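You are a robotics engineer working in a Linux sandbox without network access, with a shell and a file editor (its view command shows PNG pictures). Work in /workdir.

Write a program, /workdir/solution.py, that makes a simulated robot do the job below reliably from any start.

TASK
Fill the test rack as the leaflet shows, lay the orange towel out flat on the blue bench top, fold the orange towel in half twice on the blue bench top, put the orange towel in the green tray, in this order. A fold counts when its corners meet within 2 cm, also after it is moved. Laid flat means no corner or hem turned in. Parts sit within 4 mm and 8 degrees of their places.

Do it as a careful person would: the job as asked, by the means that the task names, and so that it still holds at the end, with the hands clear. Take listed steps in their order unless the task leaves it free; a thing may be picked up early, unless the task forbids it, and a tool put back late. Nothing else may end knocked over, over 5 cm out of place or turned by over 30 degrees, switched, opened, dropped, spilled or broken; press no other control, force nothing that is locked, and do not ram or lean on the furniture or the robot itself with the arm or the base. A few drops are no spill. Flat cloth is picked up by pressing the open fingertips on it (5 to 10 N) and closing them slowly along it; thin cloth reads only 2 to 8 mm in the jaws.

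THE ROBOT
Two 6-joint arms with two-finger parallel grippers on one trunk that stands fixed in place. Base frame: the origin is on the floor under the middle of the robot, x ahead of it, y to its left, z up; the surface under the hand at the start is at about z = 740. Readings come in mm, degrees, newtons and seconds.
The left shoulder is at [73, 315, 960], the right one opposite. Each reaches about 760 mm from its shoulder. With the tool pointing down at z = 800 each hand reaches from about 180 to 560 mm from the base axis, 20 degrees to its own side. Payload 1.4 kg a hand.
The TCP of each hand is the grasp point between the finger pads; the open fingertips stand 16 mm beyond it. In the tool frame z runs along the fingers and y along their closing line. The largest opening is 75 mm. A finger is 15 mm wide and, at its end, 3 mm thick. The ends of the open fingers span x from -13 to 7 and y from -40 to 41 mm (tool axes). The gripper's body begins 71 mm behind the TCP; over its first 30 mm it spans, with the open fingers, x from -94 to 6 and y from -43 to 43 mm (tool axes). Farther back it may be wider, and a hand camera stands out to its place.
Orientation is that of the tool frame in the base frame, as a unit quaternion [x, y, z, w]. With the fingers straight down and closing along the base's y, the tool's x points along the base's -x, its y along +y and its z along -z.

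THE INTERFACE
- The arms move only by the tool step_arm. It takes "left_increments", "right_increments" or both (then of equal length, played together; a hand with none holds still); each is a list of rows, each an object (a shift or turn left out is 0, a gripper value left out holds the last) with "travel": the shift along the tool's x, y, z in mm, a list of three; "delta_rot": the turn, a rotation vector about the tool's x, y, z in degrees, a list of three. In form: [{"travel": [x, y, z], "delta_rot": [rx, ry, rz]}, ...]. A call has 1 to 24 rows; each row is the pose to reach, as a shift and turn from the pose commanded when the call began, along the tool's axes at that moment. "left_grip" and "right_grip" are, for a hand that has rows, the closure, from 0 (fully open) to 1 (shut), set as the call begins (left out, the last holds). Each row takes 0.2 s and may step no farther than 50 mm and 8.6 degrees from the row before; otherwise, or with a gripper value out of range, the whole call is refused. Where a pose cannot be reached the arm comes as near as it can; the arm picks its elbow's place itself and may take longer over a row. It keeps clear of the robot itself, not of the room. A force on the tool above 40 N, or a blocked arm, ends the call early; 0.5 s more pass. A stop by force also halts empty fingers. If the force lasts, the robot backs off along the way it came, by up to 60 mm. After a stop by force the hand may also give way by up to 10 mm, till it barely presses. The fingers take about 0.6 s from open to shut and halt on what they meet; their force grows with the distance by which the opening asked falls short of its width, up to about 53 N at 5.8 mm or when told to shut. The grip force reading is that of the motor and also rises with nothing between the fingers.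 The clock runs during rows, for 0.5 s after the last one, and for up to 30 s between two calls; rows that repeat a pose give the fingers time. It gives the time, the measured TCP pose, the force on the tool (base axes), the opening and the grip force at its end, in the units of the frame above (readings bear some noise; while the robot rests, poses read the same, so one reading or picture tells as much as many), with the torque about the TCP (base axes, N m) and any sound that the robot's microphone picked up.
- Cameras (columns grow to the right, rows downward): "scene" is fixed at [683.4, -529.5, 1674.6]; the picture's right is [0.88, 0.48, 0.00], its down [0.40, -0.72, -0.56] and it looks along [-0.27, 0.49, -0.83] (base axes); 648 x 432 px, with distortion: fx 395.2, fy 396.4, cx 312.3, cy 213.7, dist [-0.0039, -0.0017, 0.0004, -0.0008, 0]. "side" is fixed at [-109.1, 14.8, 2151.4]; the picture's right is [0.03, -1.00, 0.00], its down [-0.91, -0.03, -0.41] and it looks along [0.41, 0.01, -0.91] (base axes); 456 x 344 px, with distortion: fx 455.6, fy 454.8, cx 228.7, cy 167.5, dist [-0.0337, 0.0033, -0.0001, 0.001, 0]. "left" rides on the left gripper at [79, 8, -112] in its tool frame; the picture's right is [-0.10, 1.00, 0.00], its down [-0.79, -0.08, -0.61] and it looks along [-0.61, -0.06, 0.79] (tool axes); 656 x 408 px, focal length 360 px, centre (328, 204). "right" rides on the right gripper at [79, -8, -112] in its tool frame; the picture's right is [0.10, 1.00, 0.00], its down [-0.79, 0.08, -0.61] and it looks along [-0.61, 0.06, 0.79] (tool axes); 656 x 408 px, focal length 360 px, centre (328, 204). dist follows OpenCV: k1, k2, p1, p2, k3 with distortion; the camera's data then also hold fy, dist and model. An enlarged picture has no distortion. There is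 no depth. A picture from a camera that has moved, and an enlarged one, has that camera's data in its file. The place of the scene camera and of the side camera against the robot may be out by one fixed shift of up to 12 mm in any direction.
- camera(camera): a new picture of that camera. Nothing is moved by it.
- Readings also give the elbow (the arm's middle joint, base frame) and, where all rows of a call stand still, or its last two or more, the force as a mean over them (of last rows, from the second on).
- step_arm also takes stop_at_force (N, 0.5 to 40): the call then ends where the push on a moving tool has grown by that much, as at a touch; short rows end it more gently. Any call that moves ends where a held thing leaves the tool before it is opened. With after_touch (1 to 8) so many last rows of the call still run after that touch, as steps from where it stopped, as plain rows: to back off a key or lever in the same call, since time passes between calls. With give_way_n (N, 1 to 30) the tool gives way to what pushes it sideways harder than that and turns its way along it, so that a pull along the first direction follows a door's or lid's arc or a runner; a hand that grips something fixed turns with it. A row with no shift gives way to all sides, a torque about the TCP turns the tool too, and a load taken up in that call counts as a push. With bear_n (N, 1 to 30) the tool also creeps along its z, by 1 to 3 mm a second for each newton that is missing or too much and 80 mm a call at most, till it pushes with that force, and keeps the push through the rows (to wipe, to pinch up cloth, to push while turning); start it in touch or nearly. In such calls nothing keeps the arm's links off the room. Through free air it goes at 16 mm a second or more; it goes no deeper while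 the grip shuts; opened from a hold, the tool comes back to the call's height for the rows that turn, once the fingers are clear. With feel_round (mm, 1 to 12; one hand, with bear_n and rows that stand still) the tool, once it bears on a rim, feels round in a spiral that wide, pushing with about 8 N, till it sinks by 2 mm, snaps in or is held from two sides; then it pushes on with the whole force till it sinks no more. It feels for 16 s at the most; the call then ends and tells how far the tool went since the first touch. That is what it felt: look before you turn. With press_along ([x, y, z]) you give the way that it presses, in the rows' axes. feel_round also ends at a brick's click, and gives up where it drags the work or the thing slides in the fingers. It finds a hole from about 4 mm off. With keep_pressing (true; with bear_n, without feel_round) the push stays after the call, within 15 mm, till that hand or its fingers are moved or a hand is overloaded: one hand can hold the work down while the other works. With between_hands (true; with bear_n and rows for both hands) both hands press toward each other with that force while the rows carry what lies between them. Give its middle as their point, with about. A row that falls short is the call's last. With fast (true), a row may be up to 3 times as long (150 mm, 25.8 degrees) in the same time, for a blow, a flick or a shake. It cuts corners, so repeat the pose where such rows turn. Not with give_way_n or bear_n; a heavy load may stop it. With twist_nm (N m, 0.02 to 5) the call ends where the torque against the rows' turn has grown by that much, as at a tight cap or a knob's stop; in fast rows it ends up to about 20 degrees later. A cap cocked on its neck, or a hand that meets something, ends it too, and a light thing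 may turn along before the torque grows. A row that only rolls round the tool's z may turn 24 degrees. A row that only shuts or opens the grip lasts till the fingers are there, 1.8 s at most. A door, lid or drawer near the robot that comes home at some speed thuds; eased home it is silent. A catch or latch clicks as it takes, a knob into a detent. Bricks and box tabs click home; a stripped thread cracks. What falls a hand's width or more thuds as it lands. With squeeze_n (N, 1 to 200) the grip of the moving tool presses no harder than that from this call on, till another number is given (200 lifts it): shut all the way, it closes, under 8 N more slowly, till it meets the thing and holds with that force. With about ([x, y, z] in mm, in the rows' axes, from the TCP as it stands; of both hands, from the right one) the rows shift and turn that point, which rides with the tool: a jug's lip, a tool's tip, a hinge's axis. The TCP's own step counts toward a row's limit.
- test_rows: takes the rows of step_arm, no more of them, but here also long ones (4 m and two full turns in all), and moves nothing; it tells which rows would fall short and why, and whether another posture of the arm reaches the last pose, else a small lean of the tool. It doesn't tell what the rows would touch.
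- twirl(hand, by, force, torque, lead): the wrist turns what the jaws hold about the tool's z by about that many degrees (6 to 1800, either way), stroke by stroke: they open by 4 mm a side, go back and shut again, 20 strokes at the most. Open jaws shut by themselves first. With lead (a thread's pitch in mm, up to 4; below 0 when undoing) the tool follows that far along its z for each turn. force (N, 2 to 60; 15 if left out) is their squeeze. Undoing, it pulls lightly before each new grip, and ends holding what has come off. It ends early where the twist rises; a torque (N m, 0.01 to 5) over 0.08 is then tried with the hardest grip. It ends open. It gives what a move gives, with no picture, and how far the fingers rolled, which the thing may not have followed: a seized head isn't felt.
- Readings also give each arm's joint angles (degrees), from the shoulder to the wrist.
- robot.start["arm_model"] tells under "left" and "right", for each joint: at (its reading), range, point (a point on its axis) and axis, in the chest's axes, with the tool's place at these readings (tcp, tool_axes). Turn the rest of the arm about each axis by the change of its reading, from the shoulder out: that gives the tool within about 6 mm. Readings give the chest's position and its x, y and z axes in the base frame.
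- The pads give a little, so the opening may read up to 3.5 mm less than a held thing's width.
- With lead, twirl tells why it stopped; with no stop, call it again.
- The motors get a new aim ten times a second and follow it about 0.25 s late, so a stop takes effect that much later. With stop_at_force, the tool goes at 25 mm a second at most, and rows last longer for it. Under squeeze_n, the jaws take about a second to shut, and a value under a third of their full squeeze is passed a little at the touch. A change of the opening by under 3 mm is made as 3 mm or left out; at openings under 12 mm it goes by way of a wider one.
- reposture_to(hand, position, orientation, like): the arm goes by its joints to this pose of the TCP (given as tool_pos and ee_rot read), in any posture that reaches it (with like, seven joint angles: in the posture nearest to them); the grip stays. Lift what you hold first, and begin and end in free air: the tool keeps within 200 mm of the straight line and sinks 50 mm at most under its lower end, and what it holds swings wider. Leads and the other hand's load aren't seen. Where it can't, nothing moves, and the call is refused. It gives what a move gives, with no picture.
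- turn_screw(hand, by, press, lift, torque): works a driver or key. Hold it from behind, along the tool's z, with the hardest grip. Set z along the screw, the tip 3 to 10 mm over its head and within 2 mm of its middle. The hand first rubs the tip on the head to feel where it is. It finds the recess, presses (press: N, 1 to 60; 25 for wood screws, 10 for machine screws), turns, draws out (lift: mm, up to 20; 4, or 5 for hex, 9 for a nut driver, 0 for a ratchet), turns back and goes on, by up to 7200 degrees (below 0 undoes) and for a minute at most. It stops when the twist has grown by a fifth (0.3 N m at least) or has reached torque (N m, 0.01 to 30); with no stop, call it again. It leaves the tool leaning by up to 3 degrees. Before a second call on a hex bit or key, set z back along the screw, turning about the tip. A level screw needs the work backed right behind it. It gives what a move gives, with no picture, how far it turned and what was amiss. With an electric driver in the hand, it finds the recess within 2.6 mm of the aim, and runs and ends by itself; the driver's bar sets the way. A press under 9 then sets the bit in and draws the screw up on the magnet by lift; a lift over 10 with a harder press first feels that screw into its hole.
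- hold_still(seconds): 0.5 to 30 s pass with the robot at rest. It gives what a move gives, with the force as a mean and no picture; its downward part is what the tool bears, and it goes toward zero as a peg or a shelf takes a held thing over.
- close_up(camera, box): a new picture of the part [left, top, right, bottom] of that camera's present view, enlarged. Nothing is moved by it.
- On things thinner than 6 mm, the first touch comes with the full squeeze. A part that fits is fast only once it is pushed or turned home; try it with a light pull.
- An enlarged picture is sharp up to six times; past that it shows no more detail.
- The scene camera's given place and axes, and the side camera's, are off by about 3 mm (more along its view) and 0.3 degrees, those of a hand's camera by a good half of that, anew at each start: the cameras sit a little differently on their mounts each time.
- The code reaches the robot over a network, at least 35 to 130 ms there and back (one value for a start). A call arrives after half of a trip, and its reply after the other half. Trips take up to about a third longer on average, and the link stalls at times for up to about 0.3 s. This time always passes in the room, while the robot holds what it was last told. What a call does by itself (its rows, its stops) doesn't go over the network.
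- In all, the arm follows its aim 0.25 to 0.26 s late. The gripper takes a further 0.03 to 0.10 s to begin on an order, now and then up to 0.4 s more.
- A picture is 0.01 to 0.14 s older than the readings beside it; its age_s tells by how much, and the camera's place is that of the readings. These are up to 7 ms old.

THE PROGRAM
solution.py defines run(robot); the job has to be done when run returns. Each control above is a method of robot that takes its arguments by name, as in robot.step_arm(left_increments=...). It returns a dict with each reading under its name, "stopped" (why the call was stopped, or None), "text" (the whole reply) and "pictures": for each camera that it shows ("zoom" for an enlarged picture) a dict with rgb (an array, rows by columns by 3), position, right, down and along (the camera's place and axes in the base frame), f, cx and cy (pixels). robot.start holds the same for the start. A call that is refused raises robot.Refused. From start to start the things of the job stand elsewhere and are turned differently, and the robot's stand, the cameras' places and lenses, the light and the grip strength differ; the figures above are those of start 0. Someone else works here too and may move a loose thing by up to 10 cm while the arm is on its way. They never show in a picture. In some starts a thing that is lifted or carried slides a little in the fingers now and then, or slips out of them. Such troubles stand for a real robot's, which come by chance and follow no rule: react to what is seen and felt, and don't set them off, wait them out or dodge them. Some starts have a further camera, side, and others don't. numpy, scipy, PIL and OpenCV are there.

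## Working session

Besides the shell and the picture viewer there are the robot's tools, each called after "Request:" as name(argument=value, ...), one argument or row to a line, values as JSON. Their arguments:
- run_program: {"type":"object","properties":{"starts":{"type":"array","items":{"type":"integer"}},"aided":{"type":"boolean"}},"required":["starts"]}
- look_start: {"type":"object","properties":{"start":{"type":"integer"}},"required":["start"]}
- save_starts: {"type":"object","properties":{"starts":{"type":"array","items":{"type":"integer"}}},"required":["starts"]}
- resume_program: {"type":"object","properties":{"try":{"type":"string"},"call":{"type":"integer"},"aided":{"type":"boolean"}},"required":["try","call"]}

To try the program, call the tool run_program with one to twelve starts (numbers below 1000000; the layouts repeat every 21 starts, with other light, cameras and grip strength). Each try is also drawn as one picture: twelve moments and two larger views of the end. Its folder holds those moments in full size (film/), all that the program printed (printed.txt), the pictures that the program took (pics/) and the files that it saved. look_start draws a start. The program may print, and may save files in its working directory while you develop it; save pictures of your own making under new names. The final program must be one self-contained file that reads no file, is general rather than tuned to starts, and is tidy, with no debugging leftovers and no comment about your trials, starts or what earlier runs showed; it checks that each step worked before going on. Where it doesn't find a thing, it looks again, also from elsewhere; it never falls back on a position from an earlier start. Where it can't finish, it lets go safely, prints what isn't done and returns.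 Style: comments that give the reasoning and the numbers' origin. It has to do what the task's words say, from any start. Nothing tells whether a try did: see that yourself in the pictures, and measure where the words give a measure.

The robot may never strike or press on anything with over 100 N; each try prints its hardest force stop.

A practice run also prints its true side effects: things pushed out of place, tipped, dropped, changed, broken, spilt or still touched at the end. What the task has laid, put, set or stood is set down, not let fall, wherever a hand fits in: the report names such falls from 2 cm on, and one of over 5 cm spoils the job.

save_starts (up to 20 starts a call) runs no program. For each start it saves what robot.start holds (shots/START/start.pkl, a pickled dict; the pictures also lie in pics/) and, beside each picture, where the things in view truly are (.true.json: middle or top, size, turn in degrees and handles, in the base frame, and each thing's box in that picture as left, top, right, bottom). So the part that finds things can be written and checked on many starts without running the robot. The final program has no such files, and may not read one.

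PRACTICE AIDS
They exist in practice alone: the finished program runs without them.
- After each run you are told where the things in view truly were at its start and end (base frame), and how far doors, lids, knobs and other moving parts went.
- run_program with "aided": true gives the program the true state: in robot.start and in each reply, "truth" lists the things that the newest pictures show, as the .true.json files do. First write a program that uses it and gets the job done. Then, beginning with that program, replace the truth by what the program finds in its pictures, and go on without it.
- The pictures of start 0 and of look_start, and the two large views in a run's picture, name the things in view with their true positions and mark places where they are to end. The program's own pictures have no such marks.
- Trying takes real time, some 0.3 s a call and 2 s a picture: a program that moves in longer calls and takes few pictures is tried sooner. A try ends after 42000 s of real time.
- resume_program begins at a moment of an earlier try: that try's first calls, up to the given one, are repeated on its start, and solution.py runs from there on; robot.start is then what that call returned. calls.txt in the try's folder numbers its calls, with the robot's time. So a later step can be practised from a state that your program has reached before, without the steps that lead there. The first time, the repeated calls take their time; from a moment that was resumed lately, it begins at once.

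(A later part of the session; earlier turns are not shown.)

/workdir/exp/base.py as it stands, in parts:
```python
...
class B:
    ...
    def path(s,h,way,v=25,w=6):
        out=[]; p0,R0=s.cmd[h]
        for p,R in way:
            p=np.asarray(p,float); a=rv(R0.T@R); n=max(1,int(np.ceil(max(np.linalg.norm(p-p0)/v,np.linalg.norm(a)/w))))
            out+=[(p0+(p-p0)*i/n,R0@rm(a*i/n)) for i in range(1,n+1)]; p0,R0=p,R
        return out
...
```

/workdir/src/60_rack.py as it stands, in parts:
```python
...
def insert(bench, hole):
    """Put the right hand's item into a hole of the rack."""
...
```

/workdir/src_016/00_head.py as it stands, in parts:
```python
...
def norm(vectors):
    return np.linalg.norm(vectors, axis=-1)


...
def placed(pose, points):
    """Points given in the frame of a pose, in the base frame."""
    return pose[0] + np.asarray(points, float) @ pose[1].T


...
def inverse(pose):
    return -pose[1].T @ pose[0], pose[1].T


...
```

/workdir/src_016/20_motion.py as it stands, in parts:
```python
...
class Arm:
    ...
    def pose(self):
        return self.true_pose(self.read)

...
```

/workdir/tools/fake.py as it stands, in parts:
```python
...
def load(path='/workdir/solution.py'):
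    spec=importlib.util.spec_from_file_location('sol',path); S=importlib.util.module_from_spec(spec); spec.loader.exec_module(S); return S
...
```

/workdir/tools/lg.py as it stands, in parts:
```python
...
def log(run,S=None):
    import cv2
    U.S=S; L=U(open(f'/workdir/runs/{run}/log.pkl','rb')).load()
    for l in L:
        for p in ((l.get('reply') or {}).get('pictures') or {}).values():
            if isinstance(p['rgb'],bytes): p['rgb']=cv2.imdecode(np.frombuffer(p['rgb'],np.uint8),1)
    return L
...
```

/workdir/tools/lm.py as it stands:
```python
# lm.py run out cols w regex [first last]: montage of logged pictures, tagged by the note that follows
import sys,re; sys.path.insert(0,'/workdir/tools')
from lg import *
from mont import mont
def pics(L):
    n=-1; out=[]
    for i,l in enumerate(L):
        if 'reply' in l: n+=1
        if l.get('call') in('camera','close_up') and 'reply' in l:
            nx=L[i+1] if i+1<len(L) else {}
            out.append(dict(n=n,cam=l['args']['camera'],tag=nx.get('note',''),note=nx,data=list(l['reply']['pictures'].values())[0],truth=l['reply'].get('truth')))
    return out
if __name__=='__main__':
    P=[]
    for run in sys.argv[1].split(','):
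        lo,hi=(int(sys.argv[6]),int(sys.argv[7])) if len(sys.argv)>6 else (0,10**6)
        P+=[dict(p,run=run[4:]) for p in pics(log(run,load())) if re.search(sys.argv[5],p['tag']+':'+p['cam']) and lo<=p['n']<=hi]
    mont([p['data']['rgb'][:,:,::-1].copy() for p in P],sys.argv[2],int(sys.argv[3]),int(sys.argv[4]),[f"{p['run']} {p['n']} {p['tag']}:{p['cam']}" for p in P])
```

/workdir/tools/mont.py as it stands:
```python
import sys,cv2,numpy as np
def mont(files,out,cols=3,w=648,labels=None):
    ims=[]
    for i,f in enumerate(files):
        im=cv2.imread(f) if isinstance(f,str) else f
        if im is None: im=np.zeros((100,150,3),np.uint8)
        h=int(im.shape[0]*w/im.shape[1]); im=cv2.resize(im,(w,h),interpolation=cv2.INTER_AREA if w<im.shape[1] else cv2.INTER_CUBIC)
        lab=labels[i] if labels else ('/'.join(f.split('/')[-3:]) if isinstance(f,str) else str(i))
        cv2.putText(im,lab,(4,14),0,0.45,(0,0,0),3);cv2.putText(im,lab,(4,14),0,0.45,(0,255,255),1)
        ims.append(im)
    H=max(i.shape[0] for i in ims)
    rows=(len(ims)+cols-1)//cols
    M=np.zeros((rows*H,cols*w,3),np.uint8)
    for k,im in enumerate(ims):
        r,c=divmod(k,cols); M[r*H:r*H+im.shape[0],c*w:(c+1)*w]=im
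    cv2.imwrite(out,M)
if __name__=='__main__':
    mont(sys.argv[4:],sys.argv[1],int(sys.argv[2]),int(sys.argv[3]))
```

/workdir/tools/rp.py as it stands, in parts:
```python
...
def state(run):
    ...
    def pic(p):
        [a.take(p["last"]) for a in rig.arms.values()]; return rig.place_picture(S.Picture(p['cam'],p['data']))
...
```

```bash
cd /workdir; cut -c1-170 runs/015_start74/say.txt | grep -v "^\S* \S*   " | sed -n 61,110p | grep -v -e over -e down -e home; python3 tools/lm.py 015_start74 v/p.png 4 480 . 133 250 2>&1 | tail -3; grep -h "held" runs/01[45]*/say.txt | awk '{q=0; for(i=1;i<=NF;i++) if($i=="q") q=$(i+1); if(q<0.8) print}' | cut -c1-140
```

```text
[199 368s] TROUBLE the vial does not go into its hole
[202 379s] held right vial q 0.76 d [-6.5 -0.2 11.9] [-0.6 -9.1  0. ]
[207 389s] racked blue bottle 1.0 0.69
[207 389s] racked green bottle 1.0 0.93
[207 389s] racked red bottle 1.0 0.84
[209 393s] TROUBLE no room to grip the vial
[211 396s] racked blue bottle 1.0 0.8
[211 396s] racked green bottle 1.0 1.0
[211 396s] racked red bottle 1.0 0.83
[216 410s] pick left vial miss [-1.1 -0.7  0.8] w 19.7 open 42.0 yaw 77
[220 422s] held left vial q 0.86 d [-0.3 -0.1  3.2] [-0.1 -0.2  0. ]
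[229 447s] pick right vial miss [-1.3  0.8  0.4] w 19.4 open 42.0 yaw -16
[231 448s] held right vial q 0.84 d [ 0.3  0.3 -0. ] [-0.2  0.  -0. ]
[241 465s] racked vial 0.93 1.0
[246 477s] pick left vial miss [ 1.4 -1.9  0.8] w 19.7 open 42.0 yaw 11
[249 484s] held left vial q 0.78 d [0.  0.1 0.8] [-0.2  0.1  0. ]
[257 505s] pick right vial miss [-2.2 -1.6  2.3] w 19.7 open 42.0 yaw -44
[259 506s] held right vial q 0.85 d [ 0.1  0.3 -0. ] [-0.  -0.2 -0. ]
[273 530s] racked vial 0.92 1.0
[329 639s] TROUBLE no vial is to be seen
[333 650s] racked blue bottle 1.0 0.76
[333 650s] racked green bottle 1.0 0.98
[333 650s] racked red bottle 1.0 0.84
[333 650s] racked vial 0.94 1.0
[333 650s] racked vial 0.94 1.0
[389 759s] TROUBLE no vial is to be seen
[393 769s] racked blue bottle 1.0 0.69
[393 769s] racked green bottle 1.0 0.95
[393 769s] racked red bottle 1.0 0.83
[393 769s] racked vial 0.95 1.0
[393 769s] racked vial 0.91 1.0
[449 878s] TROUBLE no vial is to be seen
[453 889s] racked blue bottle 1.0 0.81
[53 105s] held left blue bottle q 0.79 d [ 0.2 -0.1 -0. ] [ 0.2 -0.3 -0. ]
[82 163s] held left green bottle q 0.78 d [-2.   0.8 -0. ] [-0.8 -0.3 -0. ]
[92 186s] held right green bottle q 0.76 d [-1.7  0.1 -0. ] [-0.1  1.1  0. ]
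[143 283s] held left vial q 0.76 d [-1.2  0.4  0.3] [-0.2 -1.6  0. ]
[153 304s] held right vial q 0.77 d [-2.6  0.3 -0. ] [-0.1  0.4 -0. ]
[215 431s] held right vial q 0.79 d [-2.4  0.2 -0. ] [ 0.   0.4 -0. ]
[82 147s] held left green bottle q 0.78 d [-0.8  0.3  1.3] [-0.3 -0.9  0. ]
[93 173s] held right green bottle q 0.79 d [ 1.2 -0.1 -0. ] [ 0.3  0.8 -0. ]
[150 290s] held left vial q 0.79 d [-0.9  0.2  2.1] [-0.3 -1.2  0. ]
[179 351s] held left vial q 0.67 d [ 0.4 -0.2 -0. ] [ 0.2 -1.6 -0. ]
[209 414s] held left vial q 0.67 d [ 0.4 -0.  -0. ] [ 0.2 -2.8 -0. ]
[78 151s] held left green bottle q 0.79 d [ 0.5  0.4 -0. ] [-0.5 -0.4 -0. ]
[141 276s] held left vial q 0.76 d [-0.3 -0.1  1.8] [ 0.1 -0.5 -0. ]
[208 410s] held left vial q 0.74 d [-0.6  0.   0.2] [-0.  -0.9  0. ]
[140 276s] held left vial q 0.74 d [-0.4  0.7  1.9] [-0.3 -0.6  0. ]
[179 351s] held left vial q 0.63 d [-6.7  0.8 13.2] [-0.5 -9.5  0.1]
[161 310s] held right vial q 0.78 d [ 0.3  0.5 -2.3] [-0.2  0.2 -0. ]
[181 350s] held left vial q 0.7 d [-0.5  0.1  1.7] [-0.2 -0.6  0. ]
[192 373s] held right vial q 0.77 d [-0.3  0.8 -0. ] [0.5 0.9 0. ]
[224 426s] held left vial q 0.69 d [-0.3  0.2  0.6] [-0.2 -0.4  0. ]
[149 280s] held left vial q 0.77 d [-0.1 -0.  -0. ] [-0.2  0.2  0. ]
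[219 416s] held left vial q 0.77 d [ 0.1 -0.  -0.7] [-0.1  1.5  0. ]
[229 438s] held right vial q 0.77 d [ 0.1  0.5 -2. ] [-0.3  0.2 -0. ]
[79 157s] held left green bottle q 0.79 d [-0.1  0.6 -0. ] [-0.7 -0.8  0. ]
[79 162s] held left green bottle q 0.7 d [-0.4  1.9 -0. ] [ 0.2  1.3 -0. ]
[154 323s] held right vial q 0.57 d [ 1.3  0.3 -0. ] [-0.1  1.  -0. ]
[188 397s] held right vial q 0.63 d [ 0.7  0.  -0. ] [ 0.1  0.7 -0. ]
[120 223s] held right red bottle q 0.72 d [-0.2 -0.4 -3.5] [ 0.4 -0.2  0. ]
[231 456s] held left vial q 0.71 d [-0.2 -0.2  0. ] [ 0.2 -0.3 -0. ]
[155 306s] held left vial q 0.68 d [-0.5  0.  -0.1] [ 0. -3. -0.]
[143 275s] held left vial q 0.78 d [-0.4  0.1  1.4] [-0.2 -0.7  0. ]
[468 903s] TROUBLE a move ended early: stopped in row 7 (right hand): the held thing left the tool; the commanded pose is now the measured o
[144 287s] held left vial q 0.64 d [-0.8 -0.2 -0. ] [ 0.2 -2.4 -0. ]
[173 350s] held left vial q 0.67 d [ 0.3  0.1 -0. ] [-0.1 -1.7 -0. ]
[207 420s] held left vial q 0.7 d [ 0.3  0.4 -0. ] [-0.4 -2.4  0. ]
[87 190s] held right green bottle q 0.79 d [ 0.2  0.  -0. ] [0.2 1.3 0. ]
[188 393s] held right vial q 0.79 d [-0.1  0.3 -0. ] [-0.3  0.8  0. ]
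[223 464s] held right vial q 0.77 d [-1.1  0.2 -0. ] [-0.3  1.   0. ]
[134 251s] held right vial q 0.79 d [-0.4  0.1 -0. ] [-0.1  1.1  0. ]
[164 314s] held right vial q 0.78 d [-0.4  0.7 -0. ] [-0.1  1.  -0. ]
[49 91s] held left blue bottle q 0.77 d [ 0.3  0.  -0. ] [-0.1  0.3  0. ]
[81 157s] held left green bottle q 0.72 d [ 0.  0. -0.] [ 0.  -1.1  0. ]
[92 180s] held right green bottle q 0.76 d [-0.2  0.2 -3.9] [-0.2 -0.3  0. ]
[156 309s] held right vial q 0.75 d [ 0.3  0.3 -0. ] [-0.2  0.6  0. ]
[182 358s] held left vial q 0.71 d [ 0.3 -0.4 -0. ] [ 0.5 -1.7  0. ]
[193 381s] held right vial q 0.79 d [-0.2  0.2 -2.4] [ 0.1 -0.3 -0. ]
[211 418s] held left vial q 0.7 d [-0.5 -0.6 -0. ] [ 0.7 -1.3 -0. ]
[222 442s] held right vial q 0.76 d [-0.1  0.3 -2.8] [ 0.  -0.3 -0. ]
[177 330s] held left vial q 0.77 d [-0.5  0.5  1.6] [-0.7 -0.7  0. ]
[217 405s] held left vial q 0.62 d [-2.8  0.9  1. ] [-0.6 -3.8  0. ]
[228 429s] held right vial q 0.79 d [-0.   0.3 -0. ] [-0.3  1.4 -0. ]
[207 390s] held left vial q 0.79 d [ 1.2  0.5 -1.2] [-0.3  2.5  0. ]
[137 266s] held right vial q 0.57 d [-12.5   0.1   1.8] [  1.4 -17.5  -0.2]
[202 379s] held right vial q 0.76 d [-6.5 -0.2 11.9] [-0.6 -9.1  0. ]
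[249 484s] held left vial q 0.78 d [0.  0.1 0.8] [-0.2  0.1  0. ]
[78 155s] held left green bottle q 0.55 d [ 1.2  1.4 -1.9] [-0.6  1.9 -0. ]
[137 274s] held left vial q 0.63 d [-0.3  1.3  0.3] [-0.5  1.2 -0. ]
[180 360s] held right vial q 0.49 d [-2.3  1.2 -0. ] [-0.4 -1.8 -0. ]
[199 404s] held left vial q 0.76 d [1.1 1.5 0.1] [-0.6  1.4  0. ]
[210 427s] held right vial q 0.7 d [ 0.5  0.5 -0. ] [-0.5  1.1 -0. ]
[322 656s] TROUBLE a move ended early: stopped in row 11 (right hand): the held thing left the tool; the commanded pose is now the measured 
[81 166s] held right green bottle q 0.78 d [-0.6  0.1 -0. ] [-0.1  0.8  0. ]
[98 191s] held right green bottle q 0.79 d [ 0.6  0.  -3.3] [0.1 0.7 0. ]
[146 289s] held left vial q 0.66 d [-0.8  0.1 -0. ] [-0.  -1.9  0. ]
[172 346s] held left vial q 0.78 d [-0.1 -0.1  2.5] [ 0.  -0.1  0. ]
[207 413s] held left vial q 0.76 d [-1.7 -0.1  1.5] [-0.  -2.2  0. ]
```

```bash
cd /workdir; python3 tools/lm.py 015_start74 v/p.png 4 480 'held|hover|review' 131 212 2>&1 | tail -3; cat src/40_items.py
```

```text
# ------------------------------------------------- bottles, vials and the cup

class Kind:
    """The shape and look of a kind of item, measured in enlarged pictures.

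    `parts` are its convex parts from the bottom up, each as (height, radius)
    pairs; a square part gives half its side.  `marks` tell for a colour where
    it must show and where it must not, as (towards the camera, sideways, up).
    The share of the marks that are right and that of the outline which is seen
    must add up to `least`.
    """

    def __init__(self, name, parts, marks, least, square=False):
        self.name, self.marks, self.least, self.square = name, marks, least, square
        self.columns = [(max(radius for _, radius in part), part[-1][0]) for part in parts]
        self.width, self.height = 2 * self.columns[0][0], self.columns[-1][1]
        angles = np.radians(np.arange(45, 405, 90 if square else 12))
        ring = np.stack([np.cos(angles), np.sin(angles)], 1) * (np.sqrt(2) if square else 1)
        self.parts = [np.concatenate([flat(radius * ring, z) for z, radius in part]) for part in parts]

    @property
    def top(self):
        """The kind's uppermost part, as far as it stands out of the rack."""
        top = copy.copy(self)
        top.parts = [np.maximum(self.parts[-1], [-np.inf, -np.inf, HOLE_DEPTH])]
        return top


def bottle(colour):
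    least = 0.7 if colour == "blue" else 0.85   # blue on blue has a faint outline
    return Kind(f"{colour} bottle", [[(0, 12), (43, 12), (49, 7.8)], [(49, 7.8), (61, 7.8), (72, 3.6)]], {
        colour: ([(4, 9, 45), (4, -9, 45), (10, 0, 46), (12, 0, 39), (9, 7, 41), (9, -7, 41)],
                 [(0, 17, 40), (0, -17, 40), (0, 17, 10), (0, -17, 10), (18, 0, 0)]),
        "white": ([(0, 0, 71), (0, 4, 62), (0, -4, 62), (5, 0, 58)], [])}, least)


BOTTLES = {colour: bottle(colour) for colour in RINGS}
# Print and shadows are dark too, so a vial needs much more evidence.
VIAL = Kind("vial", [[(0, 8.5), (1.7, 10), (50, 10)], [(50, 10.4), (58, 10.4), (60, 9.2)]], {
    "dark": ([(0, 0, 60), (7, 0, 60), (-7, 0, 60), (0, 7, 60), (0, -7, 60), (9, 0, 55)],
             [(0, 18, 60), (0, -18, 60), (-18, 0, 60), (-13, 13, 60), (-13, -13, 60),
              (15, 0, 40), (10, 10, 35), (10, -10, 35)])}, 1.38, square=True)
CUP = Kind("cup", [[(0, 16.5), (50, 16.9)]], {
    "yellow": ([(15, 0, 50), (-15, 0, 50), (0, 15, 50), (0, -15, 50), (-10, 10, 50), (-10, -10, 50),
                (17, 0, 25), (15, 0, 5)],
               [(0, 22, 50), (0, -22, 50), (-22, 0, 50), (-16, 16, 50), (-16, -16, 50), (24, 0, 0)])}, 0.85)
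KINDS = [*BOTTLES.values(), VIAL, CUP]


class Item:
    """An upright item; its pose is that of the middle of its foot."""

    def __init__(self, kind, pose, camera=None):
        self.kind, self.pose, self.camera = kind, pose, camera

    @property
    def place(self):
        return self.pose[0]

    def distance(self, points):
        local = placed(inverse(self.pose), points)
        return np.min([column_distance(local, *column, self.kind.square) for column in self.kind.columns], 0)


def item_outline(picture, kind, pose):
    """Points of the item (in its own frame) that lie on the borders of its
    parts in the picture, with their pixels and outward normals."""
    points, normals, above = [], [], []
    for part in kind.parts[::-1]:
        pixels = picture.project(placed(pose, part)).astype(np.float32)
        hull = cv2.convexHull(pixels, returnPoints=False)[:, 0]
        for a, b in zip(hull, np.roll(hull, -1)):
            count = int(norm(part[b] - part[a]) / 2.5) + 1
            for share in (np.arange(count) + 0.5) / count:
                pixel = pixels[a] + share * (pixels[b] - pixels[a])
                if all(cv2.pointPolygonTest(other, pixel.tolist(), True) < -1 for other in above):
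                    points.append(part[a] + share * (part[b] - part[a]))
                    normals.append(unit((pixels[b] - pixels[a])[::-1] * [1, -1]))
        above.append(pixels[hull])
    return np.array(points), picture.project(placed(pose, points)), np.array(normals)


def fit_item(picture, kind, pose, spread, reaches):
    """The pose at which the item's outline lies on edges in the picture, and
    the share of the outline that does.  `spread` tells how far each of the
    three shifts and three turns may be out."""
    scale = 1 / picture.pixel_size(pose[0])
    middle = np.array([0, 0, 0.7 * kind.height])
    change, spread = np.zeros(6), np.maximum(spread, 0.001)

    def changed(change):
        return compose(nudged((placed(pose, middle), pose[1]), change), (-middle, np.eye(3)))

    for reach in reaches:
        reach = max(reach * scale, 2.0)
        points, pixels, normals = item_outline(picture, kind, changed(change))
        offsets = np.arange(-reach - 1.5, reach + 1.51, 0.5)
        profile = sample(picture.smooth, pixels[:, None] + offsets[:, None] * normals[:, None])
        contrast, offsets = norm(profile[:, 2:] - profile[:, :-2]), offsets[1:-1]
        found, strength = peak_offsets(offsets, contrast, contrast * np.exp(-0.5 * (offsets / reach) ** 2))
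        edges = pixels + found[:, None] * normals
        seen = picture.sees(placed(changed(change), points)[None])[0]
        good = seen & (strength > 5)
        if good.sum() < 12:
            return pose, 0.0

        def errors(change, points=points, edges=edges, normals=normals):
            return ((picture.project(placed(changed(change), points)) - edges) * normals).sum(1) / scale

        change = robust_fit(lambda x: errors(x)[good], change, spread, 0.3)
        good &= abs(errors(change)) < max(0.7, 0.9 / scale)
    # The long sides fit wherever the item is along them, so its ends count more.
    axis = unit(np.subtract(*picture.project(placed(pose, [middle, 0 * middle]))))
    weight = 1 + 3 * (normals @ axis) ** 2
    sharp = np.minimum(strength / 15, 1)
    return changed(change), (good * sharp) @ weight / max(seen @ weight, 0.6 * weight.sum())


def find_items(picture, cells):
    """The items that stand on these cells of the bench (a map's x and y)."""
    cells, items = flat(cells), []
    towards = unit(flat(picture.pose[0] - cells, 0))
    for kind in KINDS:
        colour = next(iter(kind.marks))
        near = ndimage.maximum_filter(picture.colours[colour], int(picture.focal[0] / 12))
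        hinted = (sample(near, picture.project(cells + 0.8 * kind.height * UP)) > 0.5) & picture.sees(
            cells + 0.8 * kind.height * UP)
        if not hinted.any():
            continue
        axes = np.stack([towards[hinted], np.cross(UP, towards[hinted]), 0 * towards[hinted] + UP], 1)
        score = hinted.astype(float)
        for colour, marks in kind.marks.items():
            for wanted, offsets in zip((1, 0), marks):
                if offsets:
                    pixels = picture.project(cells[hinted, None] + offsets @ axes)
                    shown = ndimage.map_coordinates(picture.colours[colour], pixels.T[::-1], order=1)
                    score[hinted] *= 1 - abs(shown - wanted).mean(0)
        score = ndimage.gaussian_filter(score, 0.7)
        while score.max() > max(0.4, kind.least - 0.8):
            place, marked = cells.reshape(-1, 3)[score.argmax()], score.max()
            score[norm(cells - place) < kind.width] = 0
            fits = [fit_item(picture, kind, (place, rot_z(yaw)), [5, 5, 0, 0, 0, 20 * kind.square], (3, 2, 1))
                    for yaw in ((0, 30, 60) if kind.square else (0,))]
            pose, quality = max(fits, key=lambda fit: fit[1])
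            if marked + quality > kind.least:
                items.append(Item(kind, pose, picture.camera))
    return items
```

View /workdir/v/p.png

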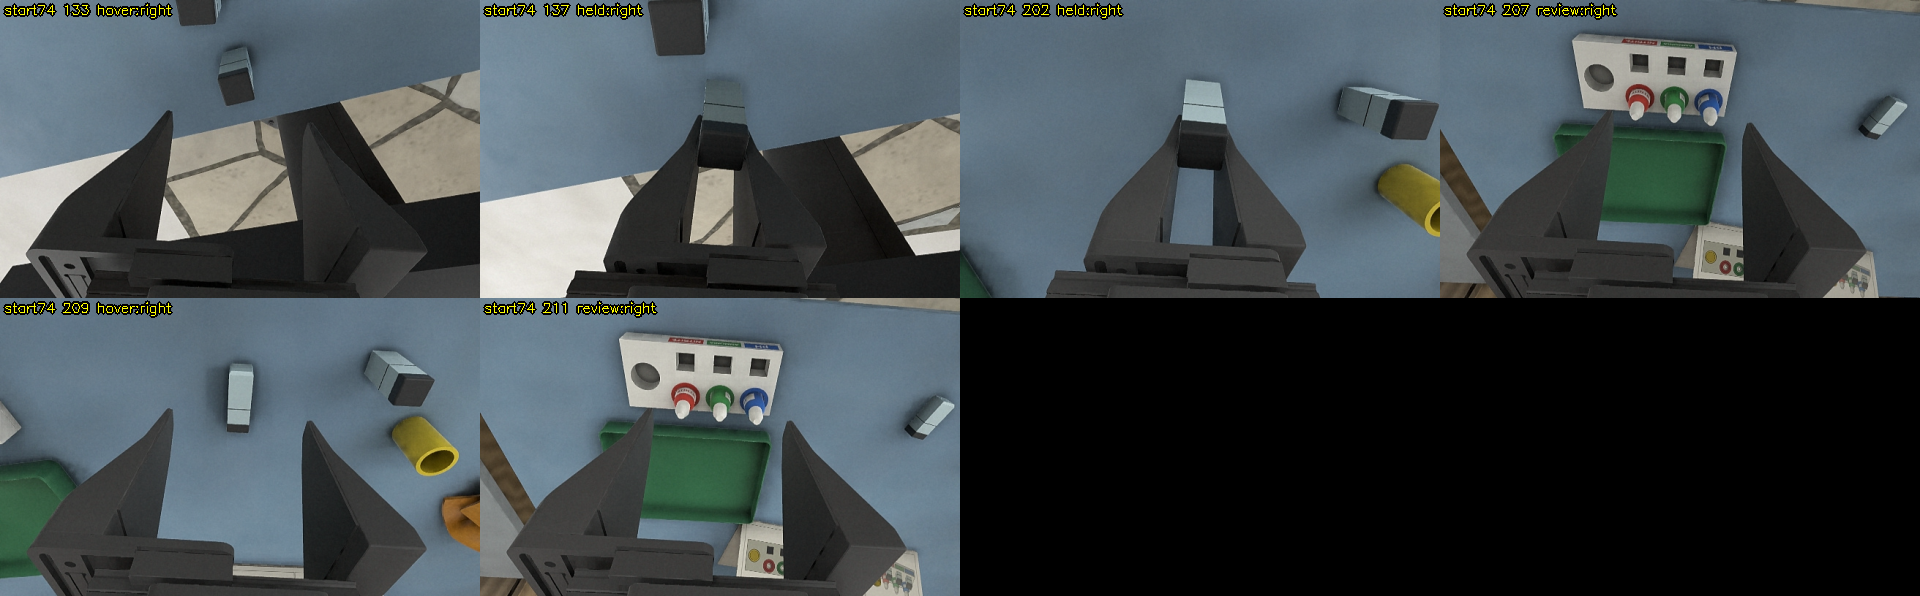

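```bash
cd /workdir; cat tools/rp.py; cat tools/h1.py | head -40; grep -l "held thing left" runs/01[45]*/say.txt; python3 - <<'E'
import sys; sys.path.insert(0,'/workdir/tools')
from lm import *
S=load(); L=log('015_start74',S)
P=[p for p in pics(L) if p['n'] in(137,207)]
for p in P: print([t for t in p['truth'] if 'vial' in t['name']])
E
```

```text
# rp.py: replay helpers. state(run) -> S, L, rig (calibrated as in the run)
import sys,time; sys.path.insert(0,'/workdir/tools')
from lm import *
import cv2
def state(run):
    S=load(); L=log(run,S); rig=S.Rig(Replay(L))
    errs=[l for l in open(f'/workdir/runs/{run}/say.txt') if '] rack [' in l][0]
    v=[np.array(x.split(),float) for x in re.findall(r'\[([^\]]*)\]',errs)[1:]]
    for a,x in zip(rig.arms.values(),v[1:]): a.set_errors(x)
    P=pics(L); w={'left':75,'right':75}; k=0
    for l in L:
        if 'reply' in l and 'left_grip_width' in l['reply']: w={h:l['reply'][h+'_grip_width'] for h in w}; last=l['reply']
        if l.get('call') in('camera','close_up') and 'reply' in l: P[k]['w']=w; P[k]['last']=last; k+=1
    def pic(p):
        [a.take(p["last"]) for a in rig.arms.values()]; return rig.place_picture(S.Picture(p['cam'],p['data']))
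    for p in P:
        if p['cam'] not in S.BENCH_TINTS and 'close' not in p['tag'] and p['data']['f']<600: pic(p).colours
    return S,L,rig,P,pic,v[0]
from rp import *
S=load()
for hand,sgn,yaws in (('left',1,(0,-25,-45,-65)),('left',-1,(0,25)),('right',1,(0,-25,20))):
  for yaw in yaws:
    for tilt in (35,45,55,65):
        out=[]
        for x in (310,375,440,490):
            ys=[y for y in range(-200,400,10) if all(S.within_range(S.joints_for(hand,e),3) for p in [S.pose_at(np.array([x,y,770.]),yaw,sgn*tilt)] for e in (p,S.shifted(p,-45*p[1][:,2])))]
            out.append((min(ys),max(ys)) if ys else None)
        print(hand,sgn,yaw,tilt,out)
runs/015_start63/say.txt
runs/015_start76/say.txt
[{'name': 'sample vial', 'centre': [373.0, 114.0, 770.0], 'size': [21.0, 21.0, 60.0], 'yaw': 168.0, 'tilt': 0, 'foot_top_z': [740.0, 800.0]}, {'name': 'sample vial', 'centre': [323.0, 107.0, 791.0], 'size': [21.0, 21.0, 60.0], 'yaw': -111.0, 'tilt': 1, 'foot_top_z': [761.0, 821.0]}, {'name': 'sample vial', 'centre': [412.0, 453.0, 770.0], 'size': [21.0, 21.0, 60.0], 'yaw': -168.0, 'tilt': 0, 'foot_top_z': [740.0, 800.0]}]
[{'name': 'sample vial', 'centre': [373.0, 114.0, 770.0], 'size': [21.0, 21.0, 60.0], 'yaw': 168.0, 'tilt': 0, 'foot_top_z': [740.0, 800.0]}, {'name': 'sample vial', 'centre': [385.0, -9.0, 750.0], 'size': [21.0, 21.0, 60.0], 'yaw': 78.0, 'tilt': 89, 'foot_top_z': [739.0, 761.0]}, {'name': 'sample vial', 'centre': [412.0, 453.0, 770.0], 'size': [21.0, 21.0, 60.0], 'yaw': -168.0, 'tilt': 0, 'foot_top_z': [740.0, 800.0]}]
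```

```bash
cd /workdir; cat > tools/h2.py <<'E'
# true pose of held items at 'held'/'over' pictures against the estimate
from rp import *
import glob,os,pickle
rows=[]
for d in sorted(glob.glob('/workdir/runs/01[45]_*')):
    run=os.path.basename(d)
    try: S,L,rig,P,pic,_=state(run)
    except Exception as e: print(run,'skip'); continue
    byn={p['n']:p for p in P}; prev=None
    for l in L:
        if l.get('note') in('held','over'):
            p=byn[l['n']]; q=pic(p); arm=rig.arms[p['cam']]; pose=arm.pose
            ts=[t for t in p['truth'] if 'centre' in t and ('sample' in t['name'] or 'bottle' in t['name'])]
            if not ts: continue
            t=min(ts,key=lambda t:S.norm(t['centre']-pose[0])); h=t['size'][2]
            e=lambda k:S.placed(S.inverse(pose),np.array(t['centre']))-S.placed(l[k],[0,0,h/2])
            tilt=lambda k:np.degrees(np.arccos(min(1,(pose[1]@l[k][1])[2,2])))
            b,a=e('before'),e('after'); rows.append((run,l['n'],l['note'],l['kind'],p['cam'],b,a,t.get('tilt'),tilt('before'),tilt('after')))
            if l['note']=='held' and (S.norm(b)>5 or S.norm(a)>5 or abs(t.get('tilt',0)-tilt('before'))>4 or abs(t.get('tilt',0)-tilt('after'))>4) or l['note']=='over' and (S.norm(a)>5 or t.get('tilt',0)>4) and prev!=(run,l['kind']):
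                print(run,l['n'],l['note'],l['kind'],p['cam'],'err before',b.round(),'after',a.round(),'tilt true',t.get('tilt'),'est',round(tilt('before')),round(tilt('after')))
                if l['note']=='over': prev=(run,l['kind'])
print(len(rows), sum(r[2]=='held' for r in rows))
E
cd tools; timeout 560 python3 h2.py; grep -B6 -A8 "held thing left" ../runs/015_start{63,76}/say.txt | cut -c14-200
```

```text
014_start42 130 over red bottle right err before [ 5.  1. -1.] after [ 5.  1. -1.] tilt true 1 est 0 0
014_start42 215 held vial right err before [ 2. -2.  2.] after [ 5. -2.  2.] tilt true 0 est 0 1
014_start42 241 held cup right err before [ 2. -3.  2.] after [ 5. -3.  2.] tilt true 0 est 0 3
014_start42 244 over cup right err before [ 5.  1. -2.] after [ 5.  1. -2.] tilt true 2 est 1 1
014_start43 46 held blue bottle left err before [-5.  6.  6.] after [-6.  6.  6.] tilt true 1 est 1 2
014_start43 82 held green bottle left err before [-2.  2.  7.] after [-1.  2.  6.] tilt true 1 est 0 1
014_start43 118 held red bottle left err before [1. 5. 7.] after [1. 5. 5.] tilt true 1 est 0 0
014_start43 150 held vial left err before [3. 5. 4.] after [3. 5. 2.] tilt true 1 est 1 2
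014_start43 179 held vial left err before [2. 4. 4.] after [1. 4. 4.] tilt true 0 est 1 2
014_start43 209 held vial left err before [1. 5. 6.] after [-1.  4.  6.] tilt true 1 est 1 3
014_start43 242 held cup left err before [3. 4. 5.] after [0. 4. 5.] tilt true 1 est 1 4
014_start45 51 held blue bottle right err before [-2. -3.  2.] after [-2. -3.  7.] tilt true 1 est 1 1
014_start45 179 held vial left err before [-2.  1.  2.] after [ -0.   0. -12.] tilt true 1 est 1 10
014_start49 268 held cup right err before [-3. -2.  2.] after [ 1. -2.  2.] tilt true 0 est 1 5
014_start49 277 over cup right err before [ 5.  0. -0.] after [ 5.  0. -0.] tilt true 4 est 0 0
014_start49 300 held cup right err before [ 6. -2.  4.] after [ 1. -1.  4.] tilt true 4 est 1 4
014_start51 90 held green bottle right err before [-8. -1.  1.] after [-6. -1.  6.] tilt true 1 est 1 1
014_start51 110 held red bottle left err before [-1.  2.  4.] after [-2.  2.  4.] tilt true 0 est 0 1
014_start51 182 held vial left err before [-2. -1.  5.] after [-2. -1.  3.] tilt true 2 est 1 1
014_start51 218 held vial right err before [-4. -1.  1.] after [-4. -2.  3.] tilt true 0 est 1 1
014_start51 283 held cup left err before [-4. -0.  5.] after [-5. -0.  5.] tilt true 2 est 0 4
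014_start55 79 held green bottle left err before [ 2.  1. -5.] after [ 3. -1. -5.] tilt true 0 est 1 1
014_start55 177 held vial left err before [ 5.  2. -6.] after [ 5. -0. -6.] tilt true 1 est 1 1
014_start57 120 held red bottle right err before [2. 4. 1.] after [2. 4. 5.] tilt true 1 est 0 1
014_start58 137 held vial right err before [5. 3. 1.] after [3. 2. 1.] tilt true 1 est 1 1
014_start58 142 over vial right err before [ 2. -1. -5.] after [ 2. -1. -5.] tilt true 2 est 1 1
014_start58 264 held cup left err before [-5.  2.  3.] after [-4.  2.  3.] tilt true 1 est 0 3
014_start60 83 held green bottle right err before [-4. -0.  1.] after [-3. -0.  5.] tilt true 1 est 1 1
014_start60 100 held red bottle left err before [-5. -0.  3.] after [-4. -0.  3.] tilt true 0 est 0 0
014_start60 155 held vial left err before [-4.  2.  3.] after [-5.  2.  3.] tilt true 1 est 0 3
014_start60 186 held vial left err before [-3. -1.  4.] after [-3. -1.  1.] tilt true 1 est 0 2
014_start62 129 over red bottle right err before [ 4. -2. -3.] after [ 4. -2. -3.] tilt true 1 est 1 1
014_start62 156 over vial right err before [ 5.  1. -2.] after [ 5.  1. -2.] tilt true 1 est 0 0
014_start62 264 held cup right err before [-1. -2.  1.] after [ 5. -3.  1.] tilt true 1 est 0 6
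014_start62 267 over cup right err before [ 5. -2. -6.] after [ 5. -2. -6.] tilt true 5 est 1 1
015_start64 44 held blue bottle left err before [0. 2. 5.] after [-1.  2.  5.] tilt true 0 est 1 1
015_start64 74 held green bottle left err before [-2.  0.  8.] after [-1.  0.  6.] tilt true 0 est 0 1
015_start64 112 held red bottle left err before [ 0.  3. 13.] after [1. 3. 5.] tilt true 1 est 1 2
015_start64 144 held vial left err before [1. 2. 5.] after [0. 2. 5.] tilt true 1 est 1 3
015_start64 173 held vial left err before [1. 2. 6.] after [0. 2. 6.] tilt true 0 est 1 2
015_start64 207 held vial left err before [1. 2. 7.] after [-0.  2.  7.] tilt true 0 est 0 3
015_start64 237 held cup left err before [2. 3. 5.] after [0. 3. 5.] tilt true 1 est 0 3
015_start67 73 held green bottle right err before [-4. -1.  2.] after [-2. -1.  8.] tilt true 1 est 1 1
015_start68 125 over red bottle right err before [ 4.  1. -2.] after [ 4.  1. -2.] tilt true 1 est 0 0
015_start68 243 held cup left err before [-2.  4.  3.] after [-3.  4.  3.] tilt true 1 est 0 3
015_start69 127 over red bottle right err before [ 5. -0. -2.] after [ 5. -0. -2.] tilt true 2 est 0 0
015_start69 141 held vial left err before [-1.  2.  4.] after [-1.  2.  2.] tilt true 1 est 0 1
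015_start69 217 held vial left err before [-4.  2.  4.] after [-3.  1.  4.] tilt true 2 est 1 4
015_start69 261 held cup left err before [-3.  3.  3.] after [-3.  2.  3.] tilt true 1 est 1 2
015_start69 275 over cup right err before [ 4. -1. -3.] after [ 4. -1. -3.] tilt true 3 est 1 1
015_start73 52 held blue bottle left err before [-2.  4.  0.] after [-2.  4.  4.] tilt true 1 est 0 0
015_start73 135 held red bottle right err before [-4. -2.  2.] after [-3. -2.  2.] tilt true 1 est 1 2
015_start73 273 held cup right err before [-5. -2.  1.] after [-2. -3.  1.] tilt true 0 est 1 4
015_start74 137 held vial right err before [4. 2. 2.] after [ 7.  1. -1.] tilt true 1 est 0 18
015_start74 140 over vial right err before [ 9.  0. -6.] after [ 9.  0. -6.] tilt true 16 est 1 1
015_start74 202 held vial right err before [11. -1. -4.] after [ 13.  -1. -18.] tilt true 15 est 1 10
015_start76 47 held blue bottle left err before [-1.  3.  5.] after [-3.  1.  5.] tilt true 1 est 1 3
015_start76 180 held vial right err before [ 2. -3.  2.] after [ 3. -4.  2.] tilt true 0 est 0 2
015_start76 199 held vial left err before [ 4.  2. -6.] after [ 4.  1. -6.] tilt true 1 est 1 2
015_start77 55 held blue bottle right err before [-5. -1.  2.] after [-4. -1.  2.] tilt true 1 est 1 2
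015_start77 97 held red bottle right err before [-6. -2.  3.] after [-6. -2.  8.] tilt true 1 est 1 1
015_start77 128 held vial right err before [-4. -2.  2.] after [-3. -2.  2.] tilt true 0 est 0 1
015_start77 161 held vial right err before [-4. -2.  2.] after [-3. -2.  2.] tilt true 0 est 0 1
015_start77 195 held vial right err before [-4. -3.  2.] after [-3. -3.  2.] tilt true 0 est 0 1
015_start77 223 held cup right err before [-5. -1.  2.] after [-4. -1.  2.] tilt true 0 est 0 2
015_start80 87 held green bottle left err before [-1.  1.  6.] after [-3.  1.  6.] tilt true 2 est 0 3
015_start80 130 over red bottle right err before [ 4.  0. -3.] after [ 4.  0. -3.] tilt true 1 est 0 0
1022 327
tart63/say.txt-[453 867s] pinch left corner 3 1 inset 34 open 56 in -50 yaw -50 lean 0 w 3.6 True
tart63/say.txt-[455 872s] snap hang [[339, -82, 977], [409, -127, 755], [319, -47, 863], [357, -88, 1203]] 0.17 w [3.4, 60.3] wall 3960
tart63/say.txt-[458 883s] snap laid [[374, 297, 743], [433, -56, 749], [337, 143, 743], [366, 381, 786]] 0.51 w [3.1, 60.3] wall 4072
tart63/say.txt-[465 896s]   press [('right', 13.2, 15, array([-2. , -0.8,  7.6]))]
tart63/say.txt-[466 899s]   closed [('right', 3.8, 53.1)]
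tart63/say.txt-[467 901s] pinch right corner 1 3 inset 34 open 56 in 118 yaw 118 lean 0 w 3.8 True
tart63/say.txt:[468 903s] TROUBLE a move ended early: stopped in row 7 (right hand): the held thing left the tool; the commanded pose is now the measured one
tart63/say.txt-[485 936s] snap flat [[354, 338, 743], [435, -3, 743], [337, 177, 743], [315, 206, 777]] 0.37 w [75.0, 75.0] wall 4454
tart63/say.txt-[485 936s] RECT flat [344.8 175.6] 7 [165.9 370. ] area 0.381 fill 0.674 gaps [94, 50, 33, 9] lines 1334 sure 0.99 true [350  49 204 141 161 243] 0.37
tart63/say.txt-[485 936s] OPEN
tart63/say.txt-[490 948s]   press [('left', 12.7, 6, array([-4.2, -0.7, 16.6]))]
tart63/say.txt-[491 949s]   press [('left', 10.3, 6, array([-3.4, -0.4,  4.9]))]
tart63/say.txt-[493 954s]   closed [('left', 3.4, 53.0)]
tart63/say.txt-[494 956s] pinch left corner 0 24 inset 34 open 56 in -129 yaw -109 lean 0 w 3.1 True
tart63/say.txt-[497 963s] snap hang [[373, -101, 1059], [423, -63, 846], [362, -111, 908], [412, -160, 1164]] 0.14 w [2.9, 75.0] wall 4639

tart76/say.txt-[301 610s] pinch left corner 3 2 inset 34 open 56 in -59 yaw -59 lean 0 w 3.7 True
tart76/say.txt-[304 617s] snap hang [[326, 103, 983], [410, 12, 772], [417, 136, 869], [346, 110, 1226]] 0.15 w [2.3, 75.0] wall 1933
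tart76/say.txt-[307 627s] snap laid [[272, 449, 743], [433, 150, 748], [382, 322, 743], [354, 587, 784]] 0.51 w [2.3, 75.0] wall 1992
tart76/say.txt-[319 648s]   press [('right', 26.7, 26, array([-3.6, -4.1,  7.6]))]
tart76/say.txt-[320 651s]   closed [('right', 2.5, 59.3)]
tart76/say.txt-[321 654s] pinch right corner 1 8 inset 34 open 56 in 110 yaw 110 lean 40 w 2.5 True
tart76/say.txt:[322 656s] TROUBLE a move ended early: stopped in row 11 (right hand): the held thing left the tool; the commanded pose is now the measured one
tart76/say.txt-[338 686s] snap flat [[188, 548, 743], [362, 214, 753], [313, 383, 743], [278, 404, 796]] 0.42 w [74.5, 74.5] wall 2299
tart76/say.txt-[338 686s] RECT flat [286.2 397.6] 5 [172.3 379. ] area 0.428 fill 0.711 gaps [76, 26, 60, 24] lines 1842 sure 1.0 true [376  66 176 177 207 212] 0.42
tart76/say.txt-[338 686s] OPEN
tart76/say.txt-[341 692s]   press [('left', 5.6, 6, array([-1.7, -2.1,  9.8]))]
tart76/say.txt-[342 695s]   closed [('left', 4.6, 55.8)]
tart76/say.txt-[343 697s] pinch left corner 0 3 inset 34 open 56 in -14 yaw -14 lean 0 w 4.6 True
tart76/say.txt-[346 704s] snap hang [[343, 121, 1218], [381, 54, 903], [420, 101, 1039], [361, 10, 1138]] 0.12 w [4.4, 74.5] wall 2417
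tart76/say.txt-[349 714s] snap laid [[356, 597, 793], [361, 240, 763], [382, 461, 743], [353, 428, 778]] 0.37 w [4.4, 74.5] wall 2479
```

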